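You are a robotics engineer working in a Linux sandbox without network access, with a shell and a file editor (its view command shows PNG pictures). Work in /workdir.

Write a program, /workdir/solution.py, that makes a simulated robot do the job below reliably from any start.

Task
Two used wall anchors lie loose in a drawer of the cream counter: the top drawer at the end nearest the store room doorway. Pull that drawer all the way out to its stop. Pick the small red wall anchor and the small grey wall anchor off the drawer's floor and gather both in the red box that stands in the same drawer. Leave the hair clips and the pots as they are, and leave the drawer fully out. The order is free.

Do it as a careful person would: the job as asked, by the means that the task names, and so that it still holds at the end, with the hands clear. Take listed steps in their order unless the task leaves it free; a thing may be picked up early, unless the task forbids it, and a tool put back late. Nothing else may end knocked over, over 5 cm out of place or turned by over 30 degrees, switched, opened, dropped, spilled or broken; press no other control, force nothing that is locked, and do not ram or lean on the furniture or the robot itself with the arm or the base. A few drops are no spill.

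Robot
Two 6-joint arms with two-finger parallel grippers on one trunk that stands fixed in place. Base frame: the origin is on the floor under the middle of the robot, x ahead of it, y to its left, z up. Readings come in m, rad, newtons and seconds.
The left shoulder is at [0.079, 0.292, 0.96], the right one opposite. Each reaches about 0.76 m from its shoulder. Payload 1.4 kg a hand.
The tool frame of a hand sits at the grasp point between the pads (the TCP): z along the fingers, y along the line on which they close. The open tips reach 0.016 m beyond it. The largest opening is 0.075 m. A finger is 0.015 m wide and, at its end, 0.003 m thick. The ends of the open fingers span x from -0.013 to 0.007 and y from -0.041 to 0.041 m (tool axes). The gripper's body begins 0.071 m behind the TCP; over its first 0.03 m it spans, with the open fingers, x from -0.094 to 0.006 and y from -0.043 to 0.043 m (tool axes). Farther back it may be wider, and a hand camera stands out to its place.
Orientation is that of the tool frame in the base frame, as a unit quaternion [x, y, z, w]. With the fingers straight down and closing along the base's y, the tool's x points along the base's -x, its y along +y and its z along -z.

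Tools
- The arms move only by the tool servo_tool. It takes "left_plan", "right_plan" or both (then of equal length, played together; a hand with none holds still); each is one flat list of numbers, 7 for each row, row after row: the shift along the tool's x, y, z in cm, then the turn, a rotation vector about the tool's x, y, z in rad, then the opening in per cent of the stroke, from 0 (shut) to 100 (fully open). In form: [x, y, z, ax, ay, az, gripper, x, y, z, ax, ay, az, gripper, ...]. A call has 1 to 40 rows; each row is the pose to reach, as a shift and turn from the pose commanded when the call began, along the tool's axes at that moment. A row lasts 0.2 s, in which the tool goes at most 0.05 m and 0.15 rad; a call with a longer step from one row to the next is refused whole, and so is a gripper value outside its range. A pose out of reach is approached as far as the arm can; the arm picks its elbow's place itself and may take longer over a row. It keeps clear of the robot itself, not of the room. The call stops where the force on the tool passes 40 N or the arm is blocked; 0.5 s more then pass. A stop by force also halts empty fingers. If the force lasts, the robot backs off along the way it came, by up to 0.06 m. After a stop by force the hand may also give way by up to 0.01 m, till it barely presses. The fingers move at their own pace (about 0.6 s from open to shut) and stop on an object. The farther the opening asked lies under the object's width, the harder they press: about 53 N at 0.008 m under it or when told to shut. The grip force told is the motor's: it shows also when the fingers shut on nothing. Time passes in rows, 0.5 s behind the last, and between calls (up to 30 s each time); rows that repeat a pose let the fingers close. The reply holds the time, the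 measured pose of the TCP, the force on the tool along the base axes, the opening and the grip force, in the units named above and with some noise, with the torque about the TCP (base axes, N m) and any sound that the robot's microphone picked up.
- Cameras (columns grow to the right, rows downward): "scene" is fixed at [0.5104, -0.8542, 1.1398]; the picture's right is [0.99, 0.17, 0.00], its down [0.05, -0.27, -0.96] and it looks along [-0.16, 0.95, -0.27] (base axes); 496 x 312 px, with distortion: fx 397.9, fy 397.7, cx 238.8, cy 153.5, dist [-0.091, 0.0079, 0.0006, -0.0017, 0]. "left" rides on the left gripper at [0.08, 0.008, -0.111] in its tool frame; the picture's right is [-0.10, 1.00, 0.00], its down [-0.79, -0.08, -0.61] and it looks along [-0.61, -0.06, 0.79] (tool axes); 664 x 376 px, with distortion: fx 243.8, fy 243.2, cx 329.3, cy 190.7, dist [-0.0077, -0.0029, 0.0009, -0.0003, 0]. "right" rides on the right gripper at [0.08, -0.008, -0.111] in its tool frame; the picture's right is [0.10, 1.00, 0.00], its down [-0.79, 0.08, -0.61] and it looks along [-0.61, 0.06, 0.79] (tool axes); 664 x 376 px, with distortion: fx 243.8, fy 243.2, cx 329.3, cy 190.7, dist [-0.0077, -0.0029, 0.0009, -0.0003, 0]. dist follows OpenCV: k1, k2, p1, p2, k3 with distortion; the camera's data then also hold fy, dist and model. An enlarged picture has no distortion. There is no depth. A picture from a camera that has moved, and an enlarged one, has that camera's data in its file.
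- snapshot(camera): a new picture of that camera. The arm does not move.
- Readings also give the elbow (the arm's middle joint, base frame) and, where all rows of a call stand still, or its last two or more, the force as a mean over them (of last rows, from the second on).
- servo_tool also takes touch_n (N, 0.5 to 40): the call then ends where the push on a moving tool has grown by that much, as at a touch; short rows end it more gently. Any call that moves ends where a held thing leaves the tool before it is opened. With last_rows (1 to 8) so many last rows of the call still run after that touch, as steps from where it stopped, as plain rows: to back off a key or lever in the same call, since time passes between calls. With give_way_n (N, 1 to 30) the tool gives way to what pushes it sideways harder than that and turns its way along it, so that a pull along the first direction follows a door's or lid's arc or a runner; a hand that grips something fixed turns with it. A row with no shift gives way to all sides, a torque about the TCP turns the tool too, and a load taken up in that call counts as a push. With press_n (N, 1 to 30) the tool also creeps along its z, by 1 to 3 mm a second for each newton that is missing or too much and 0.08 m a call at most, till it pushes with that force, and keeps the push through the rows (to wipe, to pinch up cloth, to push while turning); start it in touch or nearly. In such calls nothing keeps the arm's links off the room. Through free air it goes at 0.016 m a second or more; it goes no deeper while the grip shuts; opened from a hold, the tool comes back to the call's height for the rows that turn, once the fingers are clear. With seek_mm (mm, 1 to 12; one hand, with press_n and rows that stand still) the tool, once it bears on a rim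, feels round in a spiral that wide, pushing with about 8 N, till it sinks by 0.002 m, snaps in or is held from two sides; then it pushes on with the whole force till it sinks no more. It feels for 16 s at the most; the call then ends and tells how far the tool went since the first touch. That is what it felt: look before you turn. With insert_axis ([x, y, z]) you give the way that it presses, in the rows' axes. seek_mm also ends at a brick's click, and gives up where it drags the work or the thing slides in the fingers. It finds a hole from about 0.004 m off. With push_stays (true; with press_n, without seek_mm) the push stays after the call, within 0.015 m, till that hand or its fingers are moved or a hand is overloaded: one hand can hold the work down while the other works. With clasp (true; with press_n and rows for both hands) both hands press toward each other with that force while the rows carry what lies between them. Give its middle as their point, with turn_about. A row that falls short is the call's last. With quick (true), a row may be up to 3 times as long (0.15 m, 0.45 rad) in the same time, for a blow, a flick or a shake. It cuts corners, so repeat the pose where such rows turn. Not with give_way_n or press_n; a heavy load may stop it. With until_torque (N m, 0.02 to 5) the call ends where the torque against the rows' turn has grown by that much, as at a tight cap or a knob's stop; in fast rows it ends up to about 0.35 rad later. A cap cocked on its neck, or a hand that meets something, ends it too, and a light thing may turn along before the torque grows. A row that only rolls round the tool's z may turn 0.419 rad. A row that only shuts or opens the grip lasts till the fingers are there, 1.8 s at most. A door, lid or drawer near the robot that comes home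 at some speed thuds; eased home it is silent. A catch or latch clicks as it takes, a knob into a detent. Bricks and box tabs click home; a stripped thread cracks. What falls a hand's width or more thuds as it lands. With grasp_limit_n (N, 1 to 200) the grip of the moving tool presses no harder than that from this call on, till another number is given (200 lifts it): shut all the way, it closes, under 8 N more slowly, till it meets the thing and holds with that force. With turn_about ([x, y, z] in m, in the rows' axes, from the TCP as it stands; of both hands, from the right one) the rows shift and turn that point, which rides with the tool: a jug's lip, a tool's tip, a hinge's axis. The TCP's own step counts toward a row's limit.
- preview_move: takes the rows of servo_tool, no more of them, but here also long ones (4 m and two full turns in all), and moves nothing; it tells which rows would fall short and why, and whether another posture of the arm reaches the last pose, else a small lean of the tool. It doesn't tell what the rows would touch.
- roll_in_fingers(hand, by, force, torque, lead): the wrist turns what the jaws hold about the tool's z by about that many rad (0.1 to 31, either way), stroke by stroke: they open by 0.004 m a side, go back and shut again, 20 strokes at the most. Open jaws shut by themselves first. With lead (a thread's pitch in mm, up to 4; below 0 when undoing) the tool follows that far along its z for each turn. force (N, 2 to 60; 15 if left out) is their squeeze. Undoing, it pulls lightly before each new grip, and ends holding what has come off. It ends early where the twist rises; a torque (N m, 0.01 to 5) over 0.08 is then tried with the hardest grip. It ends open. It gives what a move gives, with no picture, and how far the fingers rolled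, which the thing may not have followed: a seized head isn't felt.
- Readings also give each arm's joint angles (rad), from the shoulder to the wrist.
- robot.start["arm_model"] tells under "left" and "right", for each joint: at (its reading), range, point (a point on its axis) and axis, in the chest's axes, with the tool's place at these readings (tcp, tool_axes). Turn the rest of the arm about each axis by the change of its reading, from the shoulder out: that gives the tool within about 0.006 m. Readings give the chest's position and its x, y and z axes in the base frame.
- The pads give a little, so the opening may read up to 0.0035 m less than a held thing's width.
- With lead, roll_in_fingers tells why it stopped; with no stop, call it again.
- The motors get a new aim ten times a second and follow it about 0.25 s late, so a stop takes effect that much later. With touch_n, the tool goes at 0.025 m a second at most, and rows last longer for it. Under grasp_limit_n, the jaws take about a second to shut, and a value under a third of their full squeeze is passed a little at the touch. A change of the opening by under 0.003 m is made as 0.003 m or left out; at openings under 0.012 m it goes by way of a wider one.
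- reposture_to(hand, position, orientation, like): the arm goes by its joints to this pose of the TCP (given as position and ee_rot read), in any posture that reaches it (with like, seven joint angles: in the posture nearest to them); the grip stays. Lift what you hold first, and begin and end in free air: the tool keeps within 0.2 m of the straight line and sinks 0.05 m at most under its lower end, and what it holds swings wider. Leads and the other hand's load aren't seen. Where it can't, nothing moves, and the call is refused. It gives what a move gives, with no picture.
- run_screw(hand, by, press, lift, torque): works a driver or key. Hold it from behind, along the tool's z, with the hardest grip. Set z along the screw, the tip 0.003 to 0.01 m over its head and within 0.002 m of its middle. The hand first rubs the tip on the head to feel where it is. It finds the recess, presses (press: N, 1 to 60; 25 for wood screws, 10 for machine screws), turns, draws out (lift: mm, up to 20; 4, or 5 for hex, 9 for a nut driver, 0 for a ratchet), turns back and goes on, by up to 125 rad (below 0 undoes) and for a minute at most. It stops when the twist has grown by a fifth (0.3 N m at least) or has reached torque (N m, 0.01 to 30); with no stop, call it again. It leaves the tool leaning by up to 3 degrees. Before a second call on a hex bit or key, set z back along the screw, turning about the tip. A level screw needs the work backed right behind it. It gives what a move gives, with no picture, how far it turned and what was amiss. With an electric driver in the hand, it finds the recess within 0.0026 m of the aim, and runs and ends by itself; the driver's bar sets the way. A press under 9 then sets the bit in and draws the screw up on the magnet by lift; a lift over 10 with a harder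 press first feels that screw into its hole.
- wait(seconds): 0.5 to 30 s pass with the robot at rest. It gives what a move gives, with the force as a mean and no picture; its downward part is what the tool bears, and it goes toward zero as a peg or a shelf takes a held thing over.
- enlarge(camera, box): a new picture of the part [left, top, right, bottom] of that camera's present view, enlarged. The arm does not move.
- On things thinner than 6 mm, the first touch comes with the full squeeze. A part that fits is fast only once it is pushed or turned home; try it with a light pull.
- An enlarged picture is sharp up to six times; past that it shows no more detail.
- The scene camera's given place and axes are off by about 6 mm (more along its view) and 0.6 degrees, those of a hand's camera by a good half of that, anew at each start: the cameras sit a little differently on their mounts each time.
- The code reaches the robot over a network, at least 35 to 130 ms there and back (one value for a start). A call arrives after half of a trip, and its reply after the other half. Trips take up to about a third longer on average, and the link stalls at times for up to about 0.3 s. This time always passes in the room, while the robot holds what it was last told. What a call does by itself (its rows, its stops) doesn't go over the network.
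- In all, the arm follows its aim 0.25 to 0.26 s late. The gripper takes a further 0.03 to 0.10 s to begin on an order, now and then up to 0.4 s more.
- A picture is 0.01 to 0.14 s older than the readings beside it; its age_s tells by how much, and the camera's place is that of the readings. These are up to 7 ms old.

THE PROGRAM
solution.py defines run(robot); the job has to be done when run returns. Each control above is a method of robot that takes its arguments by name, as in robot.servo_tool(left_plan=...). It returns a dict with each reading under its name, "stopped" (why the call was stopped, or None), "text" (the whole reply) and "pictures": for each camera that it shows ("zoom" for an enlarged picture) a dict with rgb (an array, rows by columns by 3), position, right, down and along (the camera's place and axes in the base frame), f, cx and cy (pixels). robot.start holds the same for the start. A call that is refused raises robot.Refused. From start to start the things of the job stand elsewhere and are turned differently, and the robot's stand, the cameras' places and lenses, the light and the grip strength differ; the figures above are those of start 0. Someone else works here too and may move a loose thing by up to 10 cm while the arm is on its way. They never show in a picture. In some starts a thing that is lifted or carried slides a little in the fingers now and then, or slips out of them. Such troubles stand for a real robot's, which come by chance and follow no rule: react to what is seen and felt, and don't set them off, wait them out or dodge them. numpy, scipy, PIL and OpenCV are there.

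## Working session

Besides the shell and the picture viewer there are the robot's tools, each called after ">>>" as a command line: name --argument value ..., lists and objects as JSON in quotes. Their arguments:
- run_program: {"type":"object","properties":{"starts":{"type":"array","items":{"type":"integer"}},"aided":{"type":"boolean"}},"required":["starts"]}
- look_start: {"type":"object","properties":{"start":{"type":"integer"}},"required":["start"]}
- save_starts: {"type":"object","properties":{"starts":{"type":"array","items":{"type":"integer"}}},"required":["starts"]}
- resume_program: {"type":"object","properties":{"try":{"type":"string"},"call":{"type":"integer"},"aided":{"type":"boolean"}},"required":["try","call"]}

Start 0 reads:
clock: 0.0
left_position: [0.3614, 0.1605, 0.9379]
left_ee_rot: [0.001, 1.0, 0.002, 0.003]
left_ft_force: [-0.3, -0.2, 0.5]
left_wrist_torque: [-0.02, -0.01, 0.02]
left_grip_width: 0.0751
left_grasp_force: 0.0
left_joint angles: [0.386, 0.391, 0.0, 1.522, 1.223, 1.576, 0.384]
left_elbow: [0.1718, 0.254, 1.2039]
right_position: [0.3012, -0.143, 1.0191]
right_ee_rot: [-0.001, 1.0, 0.004, 0.002]
right_ft_force: [-0.5, 0.4, -0.9]
right_wrist_torque: [0.0, 0.01, -0.01]
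right_grip_width: 0.0751
right_grasp_force: 0.1
right_joint angles: [0.499, 0.211, 0.0, 1.436, 1.489, 1.564, 0.499]
right_elbow: [0.1259, -0.2641, 1.218]
chest position: [0.0001, 0.0001, 0.9601]
chest axes: [[1.0, -0.0004, 0.0], [0.0004, 1.0, 0.0], [0.0, 0.0, 1.0]]
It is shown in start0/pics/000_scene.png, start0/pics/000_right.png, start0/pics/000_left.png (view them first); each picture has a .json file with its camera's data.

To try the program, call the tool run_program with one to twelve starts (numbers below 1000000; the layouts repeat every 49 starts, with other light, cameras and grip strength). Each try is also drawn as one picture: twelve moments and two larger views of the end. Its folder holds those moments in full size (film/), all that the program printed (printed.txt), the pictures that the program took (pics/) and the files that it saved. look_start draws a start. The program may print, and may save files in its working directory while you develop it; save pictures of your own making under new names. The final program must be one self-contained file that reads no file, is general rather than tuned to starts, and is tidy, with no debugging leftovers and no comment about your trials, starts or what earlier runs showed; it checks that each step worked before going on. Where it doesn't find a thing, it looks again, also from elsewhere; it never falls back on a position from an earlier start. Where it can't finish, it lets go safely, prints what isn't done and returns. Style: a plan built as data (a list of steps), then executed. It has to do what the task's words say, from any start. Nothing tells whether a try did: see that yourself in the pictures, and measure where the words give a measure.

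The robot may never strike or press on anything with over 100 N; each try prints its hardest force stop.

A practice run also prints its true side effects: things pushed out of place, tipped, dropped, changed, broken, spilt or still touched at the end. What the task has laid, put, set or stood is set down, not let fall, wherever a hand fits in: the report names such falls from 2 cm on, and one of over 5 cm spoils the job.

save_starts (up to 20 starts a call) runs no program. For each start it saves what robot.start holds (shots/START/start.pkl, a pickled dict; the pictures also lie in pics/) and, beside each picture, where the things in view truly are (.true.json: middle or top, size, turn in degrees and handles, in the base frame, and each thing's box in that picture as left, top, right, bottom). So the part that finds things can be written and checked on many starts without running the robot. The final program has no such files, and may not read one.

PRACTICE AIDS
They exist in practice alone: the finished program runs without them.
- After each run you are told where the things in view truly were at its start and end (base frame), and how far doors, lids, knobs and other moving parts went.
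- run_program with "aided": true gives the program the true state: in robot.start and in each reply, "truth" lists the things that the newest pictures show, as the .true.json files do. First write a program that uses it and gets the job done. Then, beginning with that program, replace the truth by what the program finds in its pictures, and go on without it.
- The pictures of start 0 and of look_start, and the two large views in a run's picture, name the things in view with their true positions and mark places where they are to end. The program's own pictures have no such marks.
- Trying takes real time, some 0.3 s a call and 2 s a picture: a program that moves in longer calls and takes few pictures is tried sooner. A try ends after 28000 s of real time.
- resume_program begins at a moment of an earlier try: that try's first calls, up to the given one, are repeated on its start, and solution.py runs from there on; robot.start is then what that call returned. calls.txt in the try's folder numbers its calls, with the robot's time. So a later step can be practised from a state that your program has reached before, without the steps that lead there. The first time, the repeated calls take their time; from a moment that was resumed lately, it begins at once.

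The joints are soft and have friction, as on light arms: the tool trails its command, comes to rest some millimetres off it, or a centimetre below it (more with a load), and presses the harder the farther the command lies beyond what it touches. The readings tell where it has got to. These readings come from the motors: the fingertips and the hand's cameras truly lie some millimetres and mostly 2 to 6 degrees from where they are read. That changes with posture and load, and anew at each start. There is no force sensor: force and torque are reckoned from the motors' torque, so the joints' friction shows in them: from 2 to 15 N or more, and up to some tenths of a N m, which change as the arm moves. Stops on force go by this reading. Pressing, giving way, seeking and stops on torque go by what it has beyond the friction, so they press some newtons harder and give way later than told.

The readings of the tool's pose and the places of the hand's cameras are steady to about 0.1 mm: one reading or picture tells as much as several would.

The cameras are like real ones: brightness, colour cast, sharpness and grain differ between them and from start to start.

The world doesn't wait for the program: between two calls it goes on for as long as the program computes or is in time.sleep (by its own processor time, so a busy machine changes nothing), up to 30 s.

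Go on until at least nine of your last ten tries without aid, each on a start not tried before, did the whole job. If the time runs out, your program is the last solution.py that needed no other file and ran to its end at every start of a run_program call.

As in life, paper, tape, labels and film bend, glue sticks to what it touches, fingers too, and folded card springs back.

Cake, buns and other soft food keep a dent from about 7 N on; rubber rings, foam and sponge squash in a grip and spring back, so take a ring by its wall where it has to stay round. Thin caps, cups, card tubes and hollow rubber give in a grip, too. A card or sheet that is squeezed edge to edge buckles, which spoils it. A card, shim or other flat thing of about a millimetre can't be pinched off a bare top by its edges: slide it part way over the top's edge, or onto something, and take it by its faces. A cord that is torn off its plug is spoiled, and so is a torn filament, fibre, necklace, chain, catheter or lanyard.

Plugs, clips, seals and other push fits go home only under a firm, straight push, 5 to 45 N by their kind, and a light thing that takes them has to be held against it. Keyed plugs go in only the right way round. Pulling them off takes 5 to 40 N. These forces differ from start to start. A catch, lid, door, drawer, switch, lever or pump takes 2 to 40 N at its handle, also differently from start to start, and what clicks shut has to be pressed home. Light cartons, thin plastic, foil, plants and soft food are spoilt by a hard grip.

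```bash
cd /workdir; ls -laR . | head -50; cat start0/pics/*.json; nproc; python3 -V; pip list 2>/dev/null
```

```text
.:
total 16
drwxr-xr-x  4 agent agent 4096 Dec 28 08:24 .
drwxr-xr-x 22 root  root  4096 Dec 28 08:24 ..
drwxr-xr-x  2 agent agent 4096 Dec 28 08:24 pics
drwxr-xr-x  3 agent agent 4096 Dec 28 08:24 start0

./pics:
total 8
drwxr-xr-x 2 agent agent 4096 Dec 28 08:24 .
drwxr-xr-x 4 agent agent 4096 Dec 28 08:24 ..

./start0:
total 12
drwxr-xr-x 3 agent agent 4096 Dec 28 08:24 .
drwxr-xr-x 4 agent agent 4096 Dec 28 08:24 ..
drwxr-xr-x 2 agent agent 4096 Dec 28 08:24 pics

./start0/pics:
total 844
drwxr-xr-x 2 agent agent   4096 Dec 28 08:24 .
drwxr-xr-x 3 agent agent   4096 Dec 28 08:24 ..
-rw-r--r-- 1 agent agent    276 Jan  1  1970 000_left.json
-rw-r--r-- 1 agent agent 288259 Jan  1  1970 000_left.png
-rw-r--r-- 1 agent agent    279 Jan  1  1970 000_right.json
-rw-r--r-- 1 agent agent 316409 Jan  1  1970 000_right.png
-rw-r--r-- 1 agent agent    276 Jan  1  1970 000_scene.json
-rw-r--r-- 1 agent agent 230508 Jan  1  1970 000_scene.png
{"position": [0.2814, 0.1688, 1.0484], "right": [0.1006, 0.9949, 0.0034], "down": [0.7838, -0.0813, 0.6157], "along": [0.6129, -0.0592, -0.788], "f": 243.8, "cx": 329.3, "cy": 190.7, "fy": 243.2, "dist": [-0.0077, -0.0029, 0.0009, -0.0003, 0], "model": "radial", "age_s": 0.1}{"position": [0.2204, -0.1528, 1.1305], "right": [-0.0975, 0.9952, 0.0087], "down": [0.7857, 0.0715, 0.6145], "along": [0.6109, 0.0667, -0.7889], "f": 243.8, "cx": 329.3, "cy": 190.7, "fy": 243.2, "dist": [-0.0077, -0.0029, 0.0009, -0.0003, 0], "model": "radial", "age_s": 0.108}{"position": [0.5104, -0.8542, 1.1398], "right": [0.9852, 0.1713, 0.0], "down": [0.0466, -0.2679, -0.9623], "along": [-0.1648, 0.9481, -0.2719], "f": 397.9, "cx": 238.8, "cy": 153.5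, "fy": 397.7, "dist": [-0.091, 0.0079, 0.0006, -0.0017, 0], "model": "radial", "age_s": 0.091}2
Python 3.13.15
```

View /workdir/start0/pics/000_scene.png

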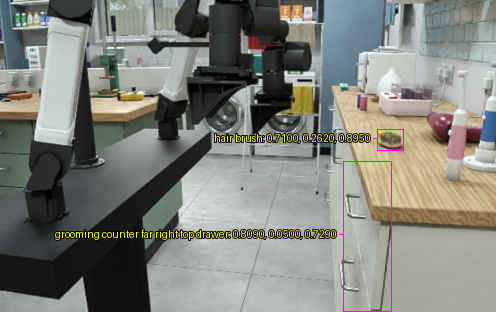

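View /workdir/start0/pics/000_right.png

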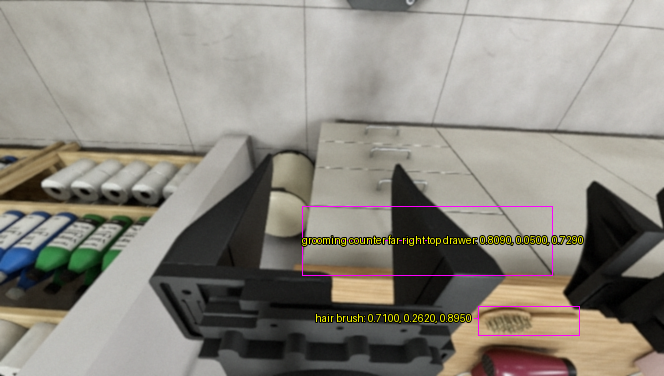

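View /workdir/start0/pics/000_left.png

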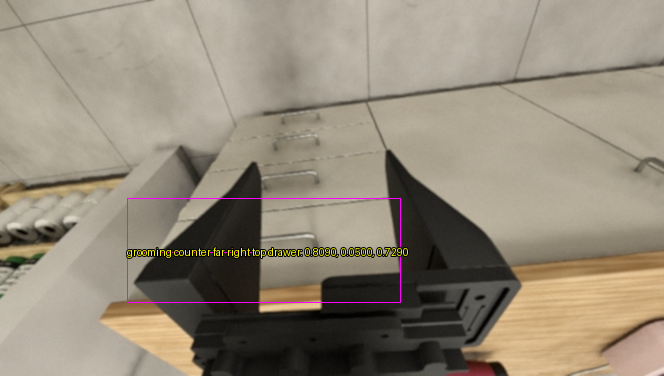

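>>> save_starts --starts '[0,1,2,3,4,5,6,7,8,9,10,11,12,13,14,15,16,17,18,19]'

```text
shots/0: start.pkl, pics/000_scene.true.json, pics/000_right.true.json, pics/000_left.true.json
shots/1: start.pkl, pics/000_scene.true.json, pics/000_right.true.json, pics/000_left.true.json
shots/2: start.pkl, pics/000_scene.true.json, pics/000_right.true.json, pics/000_left.true.json
shots/3: start.pkl, pics/000_scene.true.json, pics/000_right.true.json, pics/000_left.true.json
shots/4: start.pkl, pics/000_scene.true.json, pics/000_right.true.json, pics/000_left.true.json
shots/5: start.pkl, pics/000_scene.true.json, pics/000_right.true.json, pics/000_left.true.json
shots/6: start.pkl, pics/000_scene.true.json, pics/000_right.true.json, pics/000_left.true.json
shots/7: start.pkl, pics/000_scene.true.json, pics/000_right.true.json, pics/000_left.true.json
shots/8: start.pkl, pics/000_scene.true.json, pics/000_right.true.json, pics/000_left.true.json
shots/9: start.pkl, pics/000_scene.true.json, pics/000_right.true.json, pics/000_left.true.json
shots/10: start.pkl, pics/000_scene.true.json, pics/000_right.true.json, pics/000_left.true.json
shots/11: start.pkl, pics/000_scene.true.json, pics/000_right.true.json, pics/000_left.true.json
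shots/12: start.pkl, pics/000_scene.true.json, pics/000_right.true.json, pics/000_left.true.json
shots/13: start.pkl, pics/000_scene.true.json, pics/000_right.true.json, pics/000_left.true.json
shots/14: start.pkl, pics/000_scene.true.json, pics/000_right.true.json, pics/000_left.true.json
shots/15: start.pkl, pics/000_scene.true.json, pics/000_right.true.json, pics/000_left.true.json
shots/16: start.pkl, pics/000_scene.true.json, pics/000_right.true.json, pics/000_left.true.json
shots/17: start.pkl, pics/000_scene.true.json, pics/000_right.true.json, pics/000_left.true.json
shots/18: start.pkl, pics/000_scene.true.json, pics/000_right.true.json, pics/000_left.true.json
shots/19: start.pkl, pics/000_scene.true.json, pics/000_right.true.json, pics/000_left.true.json
```

>>> look_start --start 1

```text
clock: 0.0
left_position: [0.3555, 0.1739, 0.9374]
left_ee_rot: [0.002, 1.0, 0.003, 0.004]
left_ft_force: [-0.7, 0.5, -0.4]
left_wrist_torque: [0.03, 0.01, -0.01]
left_grip_width: 0.075
left_grasp_force: 0.0
left_joint angles: [0.36, 0.349, 0.0, 1.581, 1.204, 1.578, 0.356]
left_elbow: [0.1631, 0.2609, 1.208]
right_position: [0.2625, -0.0789, 0.9904]
right_ee_rot: [0.0, 1.0, 0.0, 0.005]
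right_ft_force: [-0.4, -0.2, 0.6]
right_wrist_torque: [0.01, 0.03, -0.01]
right_grip_width: 0.075
right_grasp_force: 0.1
right_joint angles: [0.733, 0.22, 0.0, 1.538, 1.375, 1.578, 0.733]
right_elbow: [0.1169, -0.2479, 1.2182]
chest position: [0.0002, 0.0, 0.9598]
chest axes: [[1.0, -0.0004, 0.0], [0.0004, 1.0, 0.0], [0.0, 0.0, 1.0]]
pictures: runs/002_start1/pics/000_scene.png, runs/002_start1/pics/000_right.png, runs/002_start1/pics/000_left.png
```

```bash
cd /workdir; ls shots/0 shots/0/pics; for f in shots/0/pics/*.true.json; do echo $f; cat $f; echo; done; python3 -c "
import pickle
s=pickle.load(open('shots/0/start.pkl','rb'))
for k,v in s.items():
    if k=='pictures':
        for c,p in v.items(): print(c,{a:(b if a!='rgb' else b.shape) for a,b in p.items()})
    else: print(k,repr(v))
"
```

```text
shots/0:
pics
start.pkl

shots/0/pics:
000_left.json
000_left.png
000_left.true.json
000_right.json
000_right.png
000_right.true.json
000_scene.json
000_scene.png
000_scene.true.json
shots/0/pics/000_left.true.json
{"time_s": 0.0, "things": [{"name": "grooming counter far right top drawer", "centre": [0.809, 0.05, 0.729], "handles": [[0.595, 0.05, 0.771]], "moves": "slides", "axis": [-1.0, 0.0, 0.0], "now": 0.0, "shut_open": [0.0, 0.39], "box": [127, 198, 400, 302]}, {"name": "hair brush", "centre": [0.71, 0.262, 0.895], "size": [0.195, 0.062, 0.03], "yaw": -88.0, "tilt": 0, "foot_top_z": [0.88, 0.91]}]}
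shots/0/pics/000_right.true.json
{"time_s": 0.0, "things": [{"name": "grooming counter far right top drawer", "centre": [0.809, 0.05, 0.729], "handles": [[0.595, 0.05, 0.771]], "moves": "slides", "axis": [-1.0, 0.0, 0.0], "now": 0.0, "shut_open": [0.0, 0.39], "box": [302, 206, 552, 275]}, {"name": "hair brush", "centre": [0.71, 0.262, 0.895], "size": [0.195, 0.062, 0.03], "yaw": -88.0, "tilt": 0, "foot_top_z": [0.88, 0.91], "box": [478, 306, 579, 335]}]}
shots/0/pics/000_scene.true.json
{"time_s": 0.0, "things": [{"name": "grooming counter far right top drawer", "centre": [0.809, 0.05, 0.729], "handles": [[0.595, 0.05, 0.771]], "moves": "slides", "axis": [-1.0, 0.0, 0.0], "now": 0.0, "shut_open": [0.0, 0.39], "box": [343, 161, 391, 311]}, {"name": "hair brush", "centre": [0.71, 0.262, 0.895], "size": [0.195, 0.062, 0.03], "yaw": -88.0, "tilt": 0, "foot_top_z": [0.88, 0.91], "box": [377, 129, 403, 150]}]}
stopped None
text 'clock: 0.0\nleft_position: [0.3614, 0.1605, 0.9379]\nleft_ee_rot: [0.001, 1.0, 0.002, 0.003]\nleft_ft_force: [-0.3, -0.2, 0.5]\nleft_wrist_torque: [-0.02, -0.01, 0.02]\nleft_grip_width: 0.0751\nleft_grasp_force: 0.0\nleft_joint angles: [0.386, 0.391, 0.0, 1.522, 1.223, 1.576, 0.384]\nleft_elbow: [0.1718, 0.254, 1.2039]\nright_position: [0.3012, -0.143, 1.0191]\nright_ee_rot: [-0.001, 1.0, 0.004, 0.002]\nright_ft_force: [-0.5, 0.4, -0.9]\nright_wrist_torque: [0.0, 0.01, -0.01]\nright_grip_width: 0.0751\nright_grasp_force: 0.1\nright_joint angles: [0.499, 0.211, 0.0, 1.436, 1.489, 1.564, 0.499]\nright_elbow: [0.1259, -0.2641, 1.218]\nchest position: [0.0001, 0.0001, 0.9601]\nchest axes: [[1.0, -0.0004, 0.0], [0.0004, 1.0, 0.0], [0.0, 0.0, 1.0]]'
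clock 0.0
left_position [0.3614, 0.1605, 0.9379]
left_ee_rot [0.001, 1.0, 0.002, 0.003]
left_ft_force [-0.3, -0.2, 0.5]
left_wrist_torque [-0.02, -0.01, 0.02]
left_grip_width 0.0751
left_grasp_force 0.0
left_joint angles [0.386, 0.391, 0.0, 1.522, 1.223, 1.576, 0.384]
left_elbow [0.1718, 0.254, 1.2039]
right_position [0.3012, -0.143, 1.0191]
right_ee_rot [-0.001, 1.0, 0.004, 0.002]
right_ft_force [-0.5, 0.4, -0.9]
right_wrist_torque [0.0, 0.01, -0.01]
right_grip_width 0.0751
right_grasp_force 0.1
right_joint angles [0.499, 0.211, 0.0, 1.436, 1.489, 1.564, 0.499]
right_elbow [0.1259, -0.2641, 1.218]
chest position [0.0001, 0.0001, 0.9601]
chest axes [[1.0, -0.0004, 0.0], [0.0004, 1.0, 0.0], [0.0, 0.0, 1.0]]
scene {'position': array([ 0.5104, -0.8542,  1.1398]), 'right': array([0.9852, 0.1713, 0.    ]), 'down': array([ 0.0466, -0.2679, -0.9623]), 'along': array([-0.1648,  0.9481, -0.2719]), 'f': 397.9, 'cx': 238.8, 'cy': 153.5, 'fy': 397.7, 'dist': array([-0.091 ,  0.0079,  0.0006, -0.0017,  0.    ]), 'model': 'radial', 'age_s': 0.091, 'rgb': (312, 496, 3)}
right {'position': array([ 0.2204, -0.1528,  1.1305]), 'right': array([-0.0975,  0.9952,  0.0087]), 'down': array([0.7857, 0.0715, 0.6145]), 'along': array([ 0.6109,  0.0667, -0.7889]), 'f': 243.8, 'cx': 329.3, 'cy': 190.7, 'fy': 243.2, 'dist': array([-0.0077, -0.0029,  0.0009, -0.0003,  0.    ]), 'model': 'radial', 'age_s': 0.108, 'rgb': (376, 664, 3)}
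left {'position': array([0.2814, 0.1688, 1.0484]), 'right': array([0.1006, 0.9949, 0.0034]), 'down': array([ 0.7838, -0.0813,  0.6157]), 'along': array([ 0.6129, -0.0592, -0.788 ]), 'f': 243.8, 'cx': 329.3, 'cy': 190.7, 'fy': 243.2, 'dist': array([-0.0077, -0.0029,  0.0009, -0.0003,  0.    ]), 'model': 'radial', 'age_s': 0.1, 'rgb': (376, 664, 3)}
arm_model {'left': {'at': [0.38572, 0.39165, 0.0, 1.52193, 1.22435, 1.57533, 0.38432], 'range': [[-2.58309, 3.01942], [-1.53589, 2.05949], [0.0, 0.0], [0.03491, 3.05433], [-1.53589, 1.53589], [0.03491, 3.10669], [-2.05949, 2.05949]], 'point': [[0.06, 0.3, -0.0409], [0.0785, 0.2925, 0.0], [0.0785, 0.2925, 0.0], [0.1719, 0.2545, 0.244], [0.4043, 0.1601, 0.2182], [0.4412, 0.1452, 0.1443], [0.4048, 0.1601, 0.1089]], 'axis': [[0.0, 0.0, -1.0], [0.3763, 0.9265, 0.0], [0.0, 0.0, 0.0], [0.3763, 0.9265, 0.0], [0.3763, 0.9265, 0.0], [0.9265, -0.3763, 0.0038], [-0.0052, -0.0028, 1.0]], 'slides': [False, False, False, False, False, False, False], 'tcp': [0.3615, 0.1606, -0.0223], 'tool_axes': [[-1.0, 0.0015, -0.0052], [0.0015, 1.0, 0.0028], [0.0052, 0.0028, -1.0]]}, 'right': {'at': [0.49969, 0.21049, 0.0, 1.43588, 1.48842, 1.56416, 0.49829], 'range': [[-2.58309, 3.01942], [-1.53589, 2.05949], [0.0, 0.0], [0.03491, 3.05433], [-1.53589, 1.53589], [0.03491, 3.10669], [-2.05949, 2.05949]], 'point': [[0.06, -0.3, -0.0409], [0.0775, -0.2904, 0.0], [0.0775, -0.2904, 0.0], [0.126, -0.264, 0.2582], [0.3444, -0.1447, 0.2995], [0.3795, -0.1256, 0.2258], [0.3449, -0.1442, 0.1902]], 'axis': [[0.0, 0.0, 1.0], [-0.4791, 0.8778, 0.0], [0.0, 0.0, 0.0], [-0.4791, 0.8778, 0.0], [-0.4791, 0.8778, 0.0], [-0.8777, -0.4791, -0.0067], [0.0027, 0.0091, -1.0]], 'slides': [False, False, False, False, False, False, False], 'tcp': [0.3013, -0.1431, 0.0591], 'tool_axes':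 [[-1.0, -0.0013, -0.0027], [-0.0014, 1.0, 0.0091], [0.0027, 0.0091, -1.0]]}}
```

>>> save_starts --starts '[20,21,22,23,24,25,26,27,28,29,30,31,32,33,34,35,36,37,38,39]'

```text
shots/20: start.pkl, pics/000_scene.true.json, pics/000_right.true.json, pics/000_left.true.json
shots/21: start.pkl, pics/000_scene.true.json, pics/000_right.true.json, pics/000_left.true.json
shots/22: start.pkl, pics/000_scene.true.json, pics/000_right.true.json, pics/000_left.true.json
shots/23: start.pkl, pics/000_scene.true.json, pics/000_right.true.json, pics/000_left.true.json
shots/24: start.pkl, pics/000_scene.true.json, pics/000_right.true.json, pics/000_left.true.json
shots/25: start.pkl, pics/000_scene.true.json, pics/000_right.true.json, pics/000_left.true.json
shots/26: start.pkl, pics/000_scene.true.json, pics/000_right.true.json, pics/000_left.true.json
shots/27: start.pkl, pics/000_scene.true.json, pics/000_right.true.json, pics/000_left.true.json
shots/28: start.pkl, pics/000_scene.true.json, pics/000_right.true.json, pics/000_left.true.json
shots/29: start.pkl, pics/000_scene.true.json, pics/000_right.true.json, pics/000_left.true.json
shots/30: start.pkl, pics/000_scene.true.json, pics/000_right.true.json, pics/000_left.true.json
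shots/31: start.pkl, pics/000_scene.true.json, pics/000_right.true.json, pics/000_left.true.json
shots/32: start.pkl, pics/000_scene.true.json, pics/000_right.true.json, pics/000_left.true.json
shots/33: start.pkl, pics/000_scene.true.json, pics/000_right.true.json, pics/000_left.true.json
shots/34: start.pkl, pics/000_scene.true.json, pics/000_right.true.json, pics/000_left.true.json
shots/35: start.pkl, pics/000_scene.true.json, pics/000_right.true.json, pics/000_left.true.json
shots/36: start.pkl, pics/000_scene.true.json, pics/000_right.true.json, pics/000_left.true.json
shots/37: start.pkl, pics/000_scene.true.json, pics/000_right.true.json, pics/000_left.true.json
shots/38: start.pkl, pics/000_scene.true.json, pics/000_right.true.json, pics/000_left.true.json
shots/39: start.pkl, pics/000_scene.true.json, pics/000_right.true.json, pics/000_left.true.json
```

```bash
cd /workdir; python3 -c "
import pickle,json
for i in range(40):
    s=pickle.load(open(f'shots/{i}/start.pkl','rb'))
    T={}
    for c in ['scene','left','right']:
        for t in json.load(open(f'shots/{i}/pics/000_{c}.true.json'))['things']: T[t['name']]=t
    print(i,s['left_position'],s['right_position'],s['chest position'],s['pictures']['scene']['position'])
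    for n,t in T.items():
        print('    ',n,{k:v for k,v in t.items() if k not in('name','box','moves','now')})
"
```

```text
0 [0.3614, 0.1605, 0.9379] [0.3012, -0.143, 1.0191] [0.0001, 0.0001, 0.9601] [ 0.5104 -0.8542  1.1398]
     grooming counter far right top drawer {'centre': [0.809, 0.05, 0.729], 'handles': [[0.595, 0.05, 0.771]], 'axis': [-1.0, 0.0, 0.0], 'shut_open': [0.0, 0.39]}
     hair brush {'centre': [0.71, 0.262, 0.895], 'size': [0.195, 0.062, 0.03], 'yaw': -88.0, 'tilt': 0, 'foot_top_z': [0.88, 0.91]}
1 [0.3555, 0.1739, 0.9374] [0.2625, -0.0789, 0.9904] [0.0002, 0.0, 0.9598] [0.0145 0.7523 1.0509]
     grooming counter far right top drawer {'centre': [0.859, 0.1, 0.729], 'handles': [[0.645, 0.1, 0.771]], 'axis': [-1.0, 0.0, 0.0], 'shut_open': [0.0, 0.39]}
     hair brush {'centre': [0.76, 0.312, 0.895], 'size': [0.195, 0.062, 0.03], 'yaw': -88.0, 'tilt': 0, 'foot_top_z': [0.88, 0.91]}
2 [0.3281, 0.0577, 0.9388] [0.3262, -0.222, 0.9367] [0.0, 0.0, 0.9598] [-0.048  -0.8269  1.0162]
     grooming counter far right top drawer {'centre': [0.759, 0.0, 0.729], 'handles': [[0.545, 0.0, 0.771]], 'axis': [-1.0, 0.0, 0.0], 'shut_open': [0.0, 0.39]}
     hair brush {'centre': [0.66, 0.212, 0.895], 'size': [0.195, 0.062, 0.03], 'yaw': -88.0, 'tilt': 0, 'foot_top_z': [0.88, 0.91]}
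     electric toothbrush {'centre': [0.74, -0.1, 0.988], 'size': [0.03, 0.03, 0.215], 'yaw': -90.0, 'tilt': 0, 'foot_top_z': [0.88, 1.095]}
3 [0.3807, 0.1769, 0.937] [0.3129, -0.113, 0.9771] [-0.0, -0.0002, 0.96] [-0.0715  0.6408  1.114 ]
     grooming counter far right top drawer {'centre': [0.859, 0.05, 0.729], 'handles': [[0.645, 0.05, 0.771]], 'axis': [-1.0, 0.0, 0.0], 'shut_open': [0.0, 0.39]}
     hair brush {'centre': [0.76, 0.262, 0.895], 'size': [0.195, 0.062, 0.03], 'yaw': -88.0, 'tilt': 0, 'foot_top_z': [0.88, 0.91]}
4 [0.2344, 0.4981, 0.9897] [0.326, -0.0759, 0.9373] [0.0001, -0.0001, 0.9599] [ 0.4052 -0.6864  1.2301]
     grooming counter far right top drawer {'centre': [0.678, 0.325, 0.729], 'handles': [[0.527, 0.173, 0.771]], 'axis': [-0.71, -0.71, 0.0], 'shut_open': [0.0, 0.39]}
     hair brush {'centre': [0.457, 0.405, 0.895], 'size': [0.195, 0.062, 0.03], 'yaw': -43.0, 'tilt': 0, 'foot_top_z': [0.88, 0.91]}
     hair roller {'centre': [0.035, 0.813, 0.912], 'size': [0.038, 0.038, 0.065], 'yaw': -135.0, 'tilt': 0, 'foot_top_z': [0.88, 0.945]}
     hair dryer {'centre': [0.565, 0.618, 0.918], 'size': [0.195, 0.188, 0.076], 'yaw': -45.0, 'tilt': 0, 'foot_top_z': [0.88, 0.956]}
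     heated roller set {'centre': [0.191, 0.884, 0.912], 'size': [0.24, 0.165, 0.064], 'yaw': -45.0, 'tilt': 0, 'foot_top_z': [0.88, 0.944]}
     roller set lid {'centre': [0.204, 0.897, 0.974], 'handles': [[0.16, 0.853, 0.978]], 'axis': [-0.71, 0.71, 0.0], 'pivot': [0.245, 0.938, 0.945], 'shut_open': [0.0, 105.0]}
5 [0.3696, 0.1393, 0.9381] [0.2563, -0.0907, 1.0009] [-0.0, 0.0001, 0.96] [ 0.0716 -0.7985  1.0402]
     grooming counter far right top drawer {'centre': [0.759, 0.05, 0.729], 'handles': [[0.545, 0.05, 0.771]], 'axis': [-1.0, 0.0, 0.0], 'shut_open': [0.0, 0.39]}
     hair brush {'centre': [0.66, 0.262, 0.895], 'size': [0.195, 0.062, 0.03], 'yaw': -88.0, 'tilt': 0, 'foot_top_z': [0.88, 0.91]}
     electric toothbrush {'centre': [0.74, -0.05, 0.988], 'size': [0.03, 0.03, 0.215], 'yaw': -90.0, 'tilt': 0, 'foot_top_z': [0.88, 1.095]}
6 [0.3197, 0.0935, 0.964] [0.2907, -0.1622, 0.9946] [-0.0003, 0.0001, 0.9602] [ 0.5016 -0.854   1.2285]
     grooming counter far right top drawer {'centre': [0.809, 0.05, 0.729], 'handles': [[0.595, 0.05, 0.771]], 'axis': [-1.0, 0.0, 0.0], 'shut_open': [0.0, 0.39]}
     hair brush {'centre': [0.71, 0.262, 0.895], 'size': [0.195, 0.062, 0.03], 'yaw': -88.0, 'tilt': 0, 'foot_top_z': [0.88, 0.91]}
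7 [0.3024, 0.1421, 1.0118] [0.3109, -0.1173, 0.9778] [0.0001, -0.0001, 0.9601] [0.5672 0.8199 1.2552]
     grooming counter far right top drawer {'centre': [0.809, 0.05, 0.729], 'handles': [[0.595, 0.05, 0.771]], 'axis': [-1.0, 0.0, 0.0], 'shut_open': [0.0, 0.39]}
     hair brush {'centre': [0.71, 0.262, 0.895], 'size': [0.195, 0.062, 0.03], 'yaw': -88.0, 'tilt': 0, 'foot_top_z': [0.88, 0.91]}
8 [0.3083, 0.1274, 0.9969] [0.3702, -0.1362, 0.937] [0.0001, 0.0002, 0.96] [0.6772 0.7855 1.1743]
     grooming counter far right top drawer {'centre': [0.859, 0.05, 0.729], 'handles': [[0.645, 0.05, 0.771]], 'axis': [-1.0, 0.0, 0.0], 'shut_open': [0.0, 0.39]}
9 [0.3172, 0.0994, 0.9375] [0.3078, -0.1304, 1.0126] [0.0002, 0.0, 0.96] [-0.0367 -0.7208  1.1039]
     grooming counter far right top drawer {'centre': [0.809, 0.05, 0.729], 'handles': [[0.595, 0.05, 0.771]], 'axis': [-1.0, 0.0, 0.0], 'shut_open': [0.0, 0.39]}
     hair brush {'centre': [0.71, 0.262, 0.895], 'size': [0.195, 0.062, 0.03], 'yaw': -88.0, 'tilt': 0, 'foot_top_z': [0.88, 0.91]}
10 [0.3145, 0.1062, 0.9778] [0.317, -0.1015, 0.9376] [-0.0001, -0.0, 0.9601] [0.0776 0.7332 1.1721]
     grooming counter far right top drawer {'centre': [0.809, 0.05, 0.729], 'handles': [[0.595, 0.05, 0.771]], 'axis': [-1.0, 0.0, 0.0], 'shut_open': [0.0, 0.39]}
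     hair brush {'centre': [0.71, 0.263, 0.895], 'size': [0.195, 0.062, 0.03], 'yaw': -88.0, 'tilt': 0, 'foot_top_z': [0.88, 0.91]}
11 [0.3854, 0.1781, 0.9376] [0.2981, -0.1472, 1.0182] [0.0001, -0.0001, 0.9602] [0.5452 0.8778 1.1818]
     grooming counter far right top drawer {'centre': [0.809, 0.05, 0.729], 'handles': [[0.595, 0.05, 0.771]], 'axis': [-1.0, 0.0, 0.0], 'shut_open': [0.0, 0.39]}
     hair brush {'centre': [0.71, 0.262, 0.895], 'size': [0.195, 0.062, 0.03], 'yaw': -88.0, 'tilt': 0, 'foot_top_z': [0.88, 0.91]}
12 [0.3076, 0.1277, 1.0097] [0.2585, -0.0853, 1.0182] [-0.0002, 0.0001, 0.9599] [0.0807 0.7486 1.1633]
     grooming counter far right top drawer {'centre': [0.859, 0.1, 0.729], 'handles': [[0.645, 0.1, 0.771]], 'axis': [-1.0, 0.0, 0.0], 'shut_open': [0.0, 0.39]}
13 [0.2626, 0.0701, 0.9999] [0.2926, -0.1608, 0.9862] [0.0, -0.0, 0.9599] [0.081  0.5683 1.4351]
     grooming counter far right top drawer {'centre': [0.809, 0.05, 0.729], 'handles': [[0.595, 0.05, 0.771]], 'axis': [-1.0, 0.0, 0.0], 'shut_open': [0.0, 0.39]}
14 [0.3192, 0.0943, 0.9378] [0.287, -0.1696, 1.0232] [0.0, -0.0001, 0.96] [ 0.3703 -0.9105  1.0241]
     grooming counter far right top drawer {'centre': [0.859, 0.05, 0.729], 'handles': [[0.645, 0.05, 0.771]], 'axis': [-1.0, 0.0, 0.0], 'shut_open': [0.0, 0.39]}
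15 [0.3164, 0.1017, 0.9753] [0.3121, -0.2374, 0.9615] [0.0001, -0.0001, 0.96] [ 0.0104 -0.7777  1.104 ]
     grooming counter far right top drawer {'centre': [0.859, 0.0, 0.729], 'handles': [[0.645, 0.0, 0.771]], 'axis': [-1.0, 0.0, 0.0], 'shut_open': [0.0, 0.39]}
16 [0.2596, 0.0883, 0.9933] [0.3092, -0.1239, 0.9924] [0.0, -0.0001, 0.9599] [0.4953 0.8521 1.1157]
     grooming counter far right top drawer {'centre': [0.859, 0.05, 0.729], 'handles': [[0.645, 0.05, 0.771]], 'axis': [-1.0, 0.0, 0.0], 'shut_open': [0.0, 0.39]}
17 [0.3181, 0.0959, 0.9623] [0.2523, -0.1001, 1.0068] [-0.0001, -0.0, 0.96] [-0.0639  0.6461  1.1569]
     grooming counter far right top drawer {'centre': [0.809, 0.05, 0.729], 'handles': [[0.595, 0.05, 0.771]], 'axis': [-1.0, 0.0, 0.0], 'shut_open': [0.0, 0.39]}
     hair brush {'centre': [0.71, 0.262, 0.895], 'size': [0.195, 0.062, 0.03], 'yaw': -88.0, 'tilt': 0, 'foot_top_z': [0.88, 0.91]}
18 [0.3124, 0.1148, 0.971] [0.2897, -0.1639, 0.9908] [0.0001, -0.0, 0.9599] [-0.057  -0.7467  1.0942]
     grooming counter far right top drawer {'centre': [0.809, 0.0, 0.729], 'handles': [[0.595, 0.0, 0.771]], 'axis': [-1.0, 0.0, 0.0], 'shut_open': [0.0, 0.39]}
     hair brush {'centre': [0.71, 0.212, 0.895], 'size': [0.195, 0.062, 0.03], 'yaw': -88.0, 'tilt': 0, 'foot_top_z': [0.88, 0.91]}
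19 [0.3251, 0.2254, 0.969] [0.2557, -0.0914, 1.0075] [0.0001, 0.0, 0.9599] [ 0.5109 -0.7693  1.1603]
     grooming counter far right top drawer {'centre': [0.809, 0.1, 0.729], 'handles': [[0.595, 0.1, 0.771]], 'axis': [-1.0, 0.0, 0.0], 'shut_open': [0.0, 0.39]}
     hair brush {'centre': [0.71, 0.312, 0.895], 'size': [0.195, 0.062, 0.03], 'yaw': -88.0, 'tilt': 0, 'foot_top_z': [0.88, 0.91]}
20 [0.3015, 0.2543, 1.029] [0.2692, -0.0373, 0.9371] [0.0001, 0.0001, 0.9599] [-0.2541  0.9855  1.3446]
     grooming counter far right top drawer {'centre': [0.678, -0.042, 0.729], 'handles': [[0.527, 0.11, 0.771]], 'axis': [-0.71, 0.71, 0.0], 'shut_open': [0.0, 0.39]}
     pink toothbrush button {'centre': [0.584, -0.089, 0.975], 'handles': [[0.582, -0.087, 0.975]], 'axis': [0.71, -0.71, 0.0], 'shut_open': [0.0, 0.003]}
     electric toothbrush {'centre': [0.594, -0.099, 0.988], 'size': [0.03, 0.03, 0.215], 'yaw': -135.0, 'tilt': 0, 'foot_top_z': [0.88, 1.095]}
21 [0.3087, 0.125, 1.0034] [0.3173, -0.1023, 0.9379] [-0.0, -0.0002, 0.96] [-0.0987  0.6471  1.1349]
     grooming counter far right top drawer {'centre': [0.809, 0.05, 0.729], 'handles': [[0.595, 0.05, 0.771]], 'axis': [-1.0, 0.0, 0.0], 'shut_open': [0.0, 0.39]}
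     hair brush {'centre': [0.71, 0.262, 0.895], 'size': [0.195, 0.062, 0.03], 'yaw': -88.0, 'tilt': 0, 'foot_top_z': [0.88, 0.91]}
22 [0.3701, 0.1334, 0.9368] [0.305, -0.134, 0.9918] [-0.0002, -0.0002, 0.9601] [-0.0176 -0.6832  1.216 ]
     grooming counter far right top drawer {'centre': [0.809, 0.0, 0.729], 'handles': [[0.595, 0.0, 0.771]], 'axis': [-1.0, 0.0, 0.0], 'shut_open': [0.0, 0.39]}
     hair brush {'centre': [0.71, 0.212, 0.895], 'size': [0.195, 0.062, 0.03], 'yaw': -88.0, 'tilt': 0, 'foot_top_z': [0.88, 0.91]}
23 [0.2997, 0.145, 0.9965] [0.3144, -0.1128, 0.9583] [-0.0, 0.0001, 0.9601] [ 0.5378 -0.8342  1.1089]
     grooming counter far right top drawer {'centre': [0.759, 0.1, 0.729], 'handles': [[0.545, 0.1, 0.771]], 'axis': [-1.0, 0.0, 0.0], 'shut_open': [0.0, 0.39]}
     hair brush {'centre': [0.66, 0.312, 0.895], 'size': [0.195, 0.062, 0.03], 'yaw': -88.0, 'tilt': 0, 'foot_top_z': [0.88, 0.91]}
     electric toothbrush {'centre': [0.74, 0.0, 0.988], 'size': [0.03, 0.03, 0.215], 'yaw': -90.0, 'tilt': 0, 'foot_top_z': [0.88, 1.095]}
24 [0.3064, 0.1359, 0.9719] [0.2521, -0.105, 1.0149] [0.0001, -0.0, 0.9599] [ 0.5977 -0.8869  1.0474]
     grooming counter far right top drawer {'centre': [0.809, 0.05, 0.729], 'handles': [[0.595, 0.05, 0.771]], 'axis': [-1.0, 0.0, 0.0], 'shut_open': [0.0, 0.39]}
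     hair brush {'centre': [0.71, 0.263, 0.895], 'size': [0.195, 0.062, 0.03], 'yaw': -88.0, 'tilt': 0, 'foot_top_z': [0.88, 0.91]}
25 [0.2596, 0.0789, 1.0036] [0.362, -0.1549, 0.9372] [0.0001, 0.0, 0.96] [ 0.549  -0.8571  1.2177]
     grooming counter far right top drawer {'centre': [0.759, 0.0, 0.729], 'handles': [[0.545, 0.0, 0.771]], 'axis': [-1.0, 0.0, 0.0], 'shut_open': [0.0, 0.39]}
     electric toothbrush {'centre': [0.74, -0.1, 0.988], 'size': [0.03, 0.03, 0.215], 'yaw': -90.0, 'tilt': 0, 'foot_top_z': [0.88, 1.095]}
     hair brush {'centre': [0.66, 0.212, 0.895], 'size': [0.195, 0.062, 0.03], 'yaw': -88.0, 'tilt': 0, 'foot_top_z': [0.88, 0.91]}
26 [0.285, 0.1739, 1.0162] [0.2511, -0.1065, 1.0164] [0.0001, -0.0001, 0.96] [ 0.2643 -0.7609  1.1654]
     grooming counter far right top drawer {'centre': [0.859, 0.1, 0.729], 'handles': [[0.645, 0.1, 0.771]], 'axis': [-1.0, 0.0, 0.0], 'shut_open': [0.0, 0.39]}
27 [0.2564, 0.0927, 1.0061] [0.3522, -0.1768, 0.937] [0.0002, -0.0001, 0.96] [0.1077 0.7571 1.054 ]
     grooming counter far right top drawer {'centre': [0.809, 0.0, 0.729], 'handles': [[0.595, 0.0, 0.771]], 'axis': [-1.0, 0.0, 0.0], 'shut_open': [0.0, 0.39]}
     electric toothbrush {'centre': [0.79, -0.1, 0.988], 'size': [0.03, 0.03, 0.215], 'yaw': -90.0, 'tilt': 0, 'foot_top_z': [0.88, 1.095]}
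28 [0.3848, 0.2006, 0.9378] [0.304, -0.1346, 1.0001] [-0.0001, 0.0, 0.96] [ 0.1626 -0.7536  1.127 ]
     grooming counter far right top drawer {'centre': [0.859, 0.1, 0.729], 'handles': [[0.645, 0.1, 0.771]], 'axis': [-1.0, 0.0, 0.0], 'shut_open': [0.0, 0.39]}
     hair brush {'centre': [0.76, 0.312, 0.895], 'size': [0.195, 0.062, 0.03], 'yaw': -88.0, 'tilt': 0, 'foot_top_z': [0.88, 0.91]}
29 [0.3173, 0.102, 0.9771] [0.3535, -0.1749, 0.9371] [0.0002, -0.0001, 0.96] [-0.0857 -0.7896  1.0282]
     grooming counter far right top drawer {'centre': [0.759, 0.0, 0.729], 'handles': [[0.545, 0.0, 0.771]], 'axis': [-1.0, 0.0, 0.0], 'shut_open': [0.0, 0.39]}
     hair brush {'centre': [0.66, 0.212, 0.895], 'size': [0.195, 0.062, 0.03], 'yaw': -88.0, 'tilt': 0, 'foot_top_z': [0.88, 0.91]}
     electric toothbrush {'centre': [0.74, -0.1, 0.988], 'size': [0.03, 0.03, 0.215], 'yaw': -90.0, 'tilt': 0, 'foot_top_z': [0.88, 1.095]}
30 [0.2575, 0.0855, 1.0033] [0.3499, -0.1825, 0.9674] [-0.0, 0.0001, 0.9599] [ 0.1629 -0.8388  1.0912]
     grooming counter far right top drawer {'centre': [0.859, 0.05, 0.729], 'handles': [[0.645, 0.05, 0.771]], 'axis': [-1.0, 0.0, 0.0], 'shut_open': [0.0, 0.39]}
31 [0.3037, 0.1395, 0.9576] [0.3028, -0.1408, 0.9892] [-0.0001, 0.0001, 0.96] [ 0.1408 -0.8254  1.0463]
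     grooming counter far right top drawer {'centre': [0.809, 0.05, 0.729], 'handles': [[0.595, 0.05, 0.771]], 'axis': [-1.0, 0.0, 0.0], 'shut_open': [0.0, 0.39]}
     hair brush {'centre': [0.71, 0.262, 0.895], 'size': [0.195, 0.062, 0.03], 'yaw': -88.0, 'tilt': 0, 'foot_top_z': [0.88, 0.91]}
32 [0.3568, 0.1698, 0.9372] [0.3001, -0.1446, 0.9994] [0.0002, 0.0, 0.96] [-0.1358 -1.0623  1.118 ]
     grooming counter far right top drawer {'centre': [0.809, 0.05, 0.729], 'handles': [[0.595, 0.05, 0.771]], 'axis': [-1.0, 0.0, 0.0], 'shut_open': [0.0, 0.39]}
     hair brush {'centre': [0.71, 0.262, 0.895], 'size': [0.195, 0.062, 0.03], 'yaw': -88.0, 'tilt': 0, 'foot_top_z': [0.88, 0.91]}
33 [0.2588, 0.0905, 1.013] [0.3619, -0.1574, 0.9372] [-0.0002, -0.0001, 0.9599] [0.3068 0.7668 1.2398]
     grooming counter far right top drawer {'centre': [0.809, 0.05, 0.729], 'handles': [[0.595, 0.05, 0.771]], 'axis': [-1.0, 0.0, 0.0], 'shut_open': [0.0, 0.39]}
     electric toothbrush {'centre': [0.79, -0.05, 0.988], 'size': [0.03, 0.03, 0.215], 'yaw': -90.0, 'tilt': 0, 'foot_top_z': [0.88, 1.095]}
34 [0.2616, 0.0777, 0.9824] [0.3654, -0.2187, 0.9368] [0.0001, 0.0, 0.9601] [0.1027 0.6995 1.079 ]
     grooming counter far right top drawer {'centre': [0.859, 0.0, 0.729], 'handles': [[0.645, 0.0, 0.771]], 'axis': [-1.0, 0.0, 0.0], 'shut_open': [0.0, 0.39]}
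35 [0.2661, 0.0675, 0.9667] [0.3625, -0.1548, 0.9373] [0.0002, -0.0001, 0.9599] [ 0.0985 -0.8321  1.1031]
     grooming counter far right top drawer {'centre': [0.859, 0.0, 0.729], 'handles': [[0.645, 0.0, 0.771]], 'axis': [-1.0, 0.0, 0.0], 'shut_open': [0.0, 0.39]}
36 [0.3698, 0.1356, 0.9373] [0.3367, -0.2054, 0.9368] [-0.0001, -0.0, 0.9601] [ 0.3868 -0.9012  1.1002]
     grooming counter far right top drawer {'centre': [0.859, 0.0, 0.729], 'handles': [[0.645, 0.0, 0.771]], 'axis': [-1.0, 0.0, 0.0], 'shut_open': [0.0, 0.39]}
     hair brush {'centre': [0.76, 0.212, 0.895], 'size': [0.195, 0.062, 0.03], 'yaw': -88.0, 'tilt': 0, 'foot_top_z': [0.88, 0.91]}
37 [0.3677, 0.143, 0.9376] [0.3566, -0.1673, 0.9371] [-0.0001, 0.0001, 0.9599] [ 0.3197 -0.8143  1.1984]
     grooming counter far right top drawer {'centre': [0.859, 0.05, 0.729], 'handles': [[0.645, 0.05, 0.771]], 'axis': [-1.0, 0.0, 0.0], 'shut_open': [0.0, 0.39]}
     hair brush {'centre': [0.76, 0.262, 0.895], 'size': [0.195, 0.062, 0.03], 'yaw': -88.0, 'tilt': 0, 'foot_top_z': [0.88, 0.91]}
38 [0.2582, 0.0874, 1.0068] [0.3878, -0.1787, 0.9369] [-0.0001, 0.0001, 0.9599] [0.0418 0.6731 1.1383]
     grooming counter far right top drawer {'centre': [0.809, 0.0, 0.729], 'handles': [[0.595, 0.0, 0.771]], 'axis': [-1.0, 0.0, 0.0], 'shut_open': [0.0, 0.39]}
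     electric toothbrush {'centre': [0.79, -0.1, 0.988], 'size': [0.03, 0.03, 0.215], 'yaw': -90.0, 'tilt': 0, 'foot_top_z': [0.88, 1.095]}
39 [0.2571, 0.0877, 0.9999] [0.2934, -0.1597, 0.9757] [0.0, 0.0, 0.9601] [-0.0537  0.7041  1.06  ]
     grooming counter far right top drawer {'centre': [0.759, 0.05, 0.729], 'handles': [[0.545, 0.05, 0.771]], 'axis': [-1.0, 0.0, 0.0], 'shut_open': [0.0, 0.39]}
     hair brush {'centre': [0.66, 0.262, 0.895], 'size': [0.195, 0.062, 0.03], 'yaw': -88.0, 'tilt': 0, 'foot_top_z': [0.88, 0.91]}
```

>>> save_starts --starts '[40,41,42,43,44,45,46,47,48,49,53,69]'

```text
shots/40: start.pkl, pics/000_scene.true.json, pics/000_right.true.json, pics/000_left.true.json
shots/41: start.pkl, pics/000_scene.true.json, pics/000_right.true.json, pics/000_left.true.json
shots/42: start.pkl, pics/000_scene.true.json, pics/000_right.true.json, pics/000_left.true.json
shots/43: start.pkl, pics/000_scene.true.json, pics/000_right.true.json, pics/000_left.true.json
shots/44: start.pkl, pics/000_scene.true.json, pics/000_right.true.json, pics/000_left.true.json
shots/45: start.pkl, pics/000_scene.true.json, pics/000_right.true.json, pics/000_left.true.json
shots/46: start.pkl, pics/000_scene.true.json, pics/000_right.true.json, pics/000_left.true.json
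shots/47: start.pkl, pics/000_scene.true.json, pics/000_right.true.json, pics/000_left.true.json
shots/48: start.pkl, pics/000_scene.true.json, pics/000_right.true.json, pics/000_left.true.json
shots/49: start.pkl, pics/000_scene.true.json, pics/000_right.true.json, pics/000_left.true.json
shots/53: start.pkl, pics/000_scene.true.json, pics/000_right.true.json, pics/000_left.true.json
shots/69: start.pkl, pics/000_scene.true.json, pics/000_right.true.json, pics/000_left.true.json
```

```bash
cd /workdir; mkdir -p tools view; cat > tools/mont.py <<'E'
import sys,cv2,numpy as np
def mont(files,out,cols=3,w=None,labels=None):
    ims=[cv2.imread(f) if isinstance(f,str) else f for f in files]
    if w is None: w=max(i.shape[1] for i in ims)
    ims=[cv2.resize(i,(w,int(i.shape[0]*w/i.shape[1])),interpolation=cv2.INTER_CUBIC if w>i.shape[1] else cv2.INTER_AREA) for i in ims]
    h=max(i.shape[0] for i in ims)
    rows=(len(ims)+cols-1)//cols
    M=np.zeros((rows*h,cols*w,3),np.uint8)
    for k,i in enumerate(ims):
        i=i.copy()
        l=labels[k] if labels else (files[k][-32:] if isinstance(files[k],str) else '')
        cv2.putText(i,l,(3,14),0,0.45,(0,255,255),1)
        M[k//cols*h:k//cols*h+i.shape[0],k%cols*w:(k%cols+1)*w]=i
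    cv2.imwrite(out,M)
if __name__=='__main__':
    mont(sys.argv[4:],sys.argv[1],int(sys.argv[2]),int(sys.argv[3]) or None)
E
f=""; for i in 1 2 4 20; do for c in scene left right; do f="$f shots/$i/pics/000_$c.png"; done; done; python3 tools/mont.py view/a.png 3 600 $f
```

```text
(no output)
```

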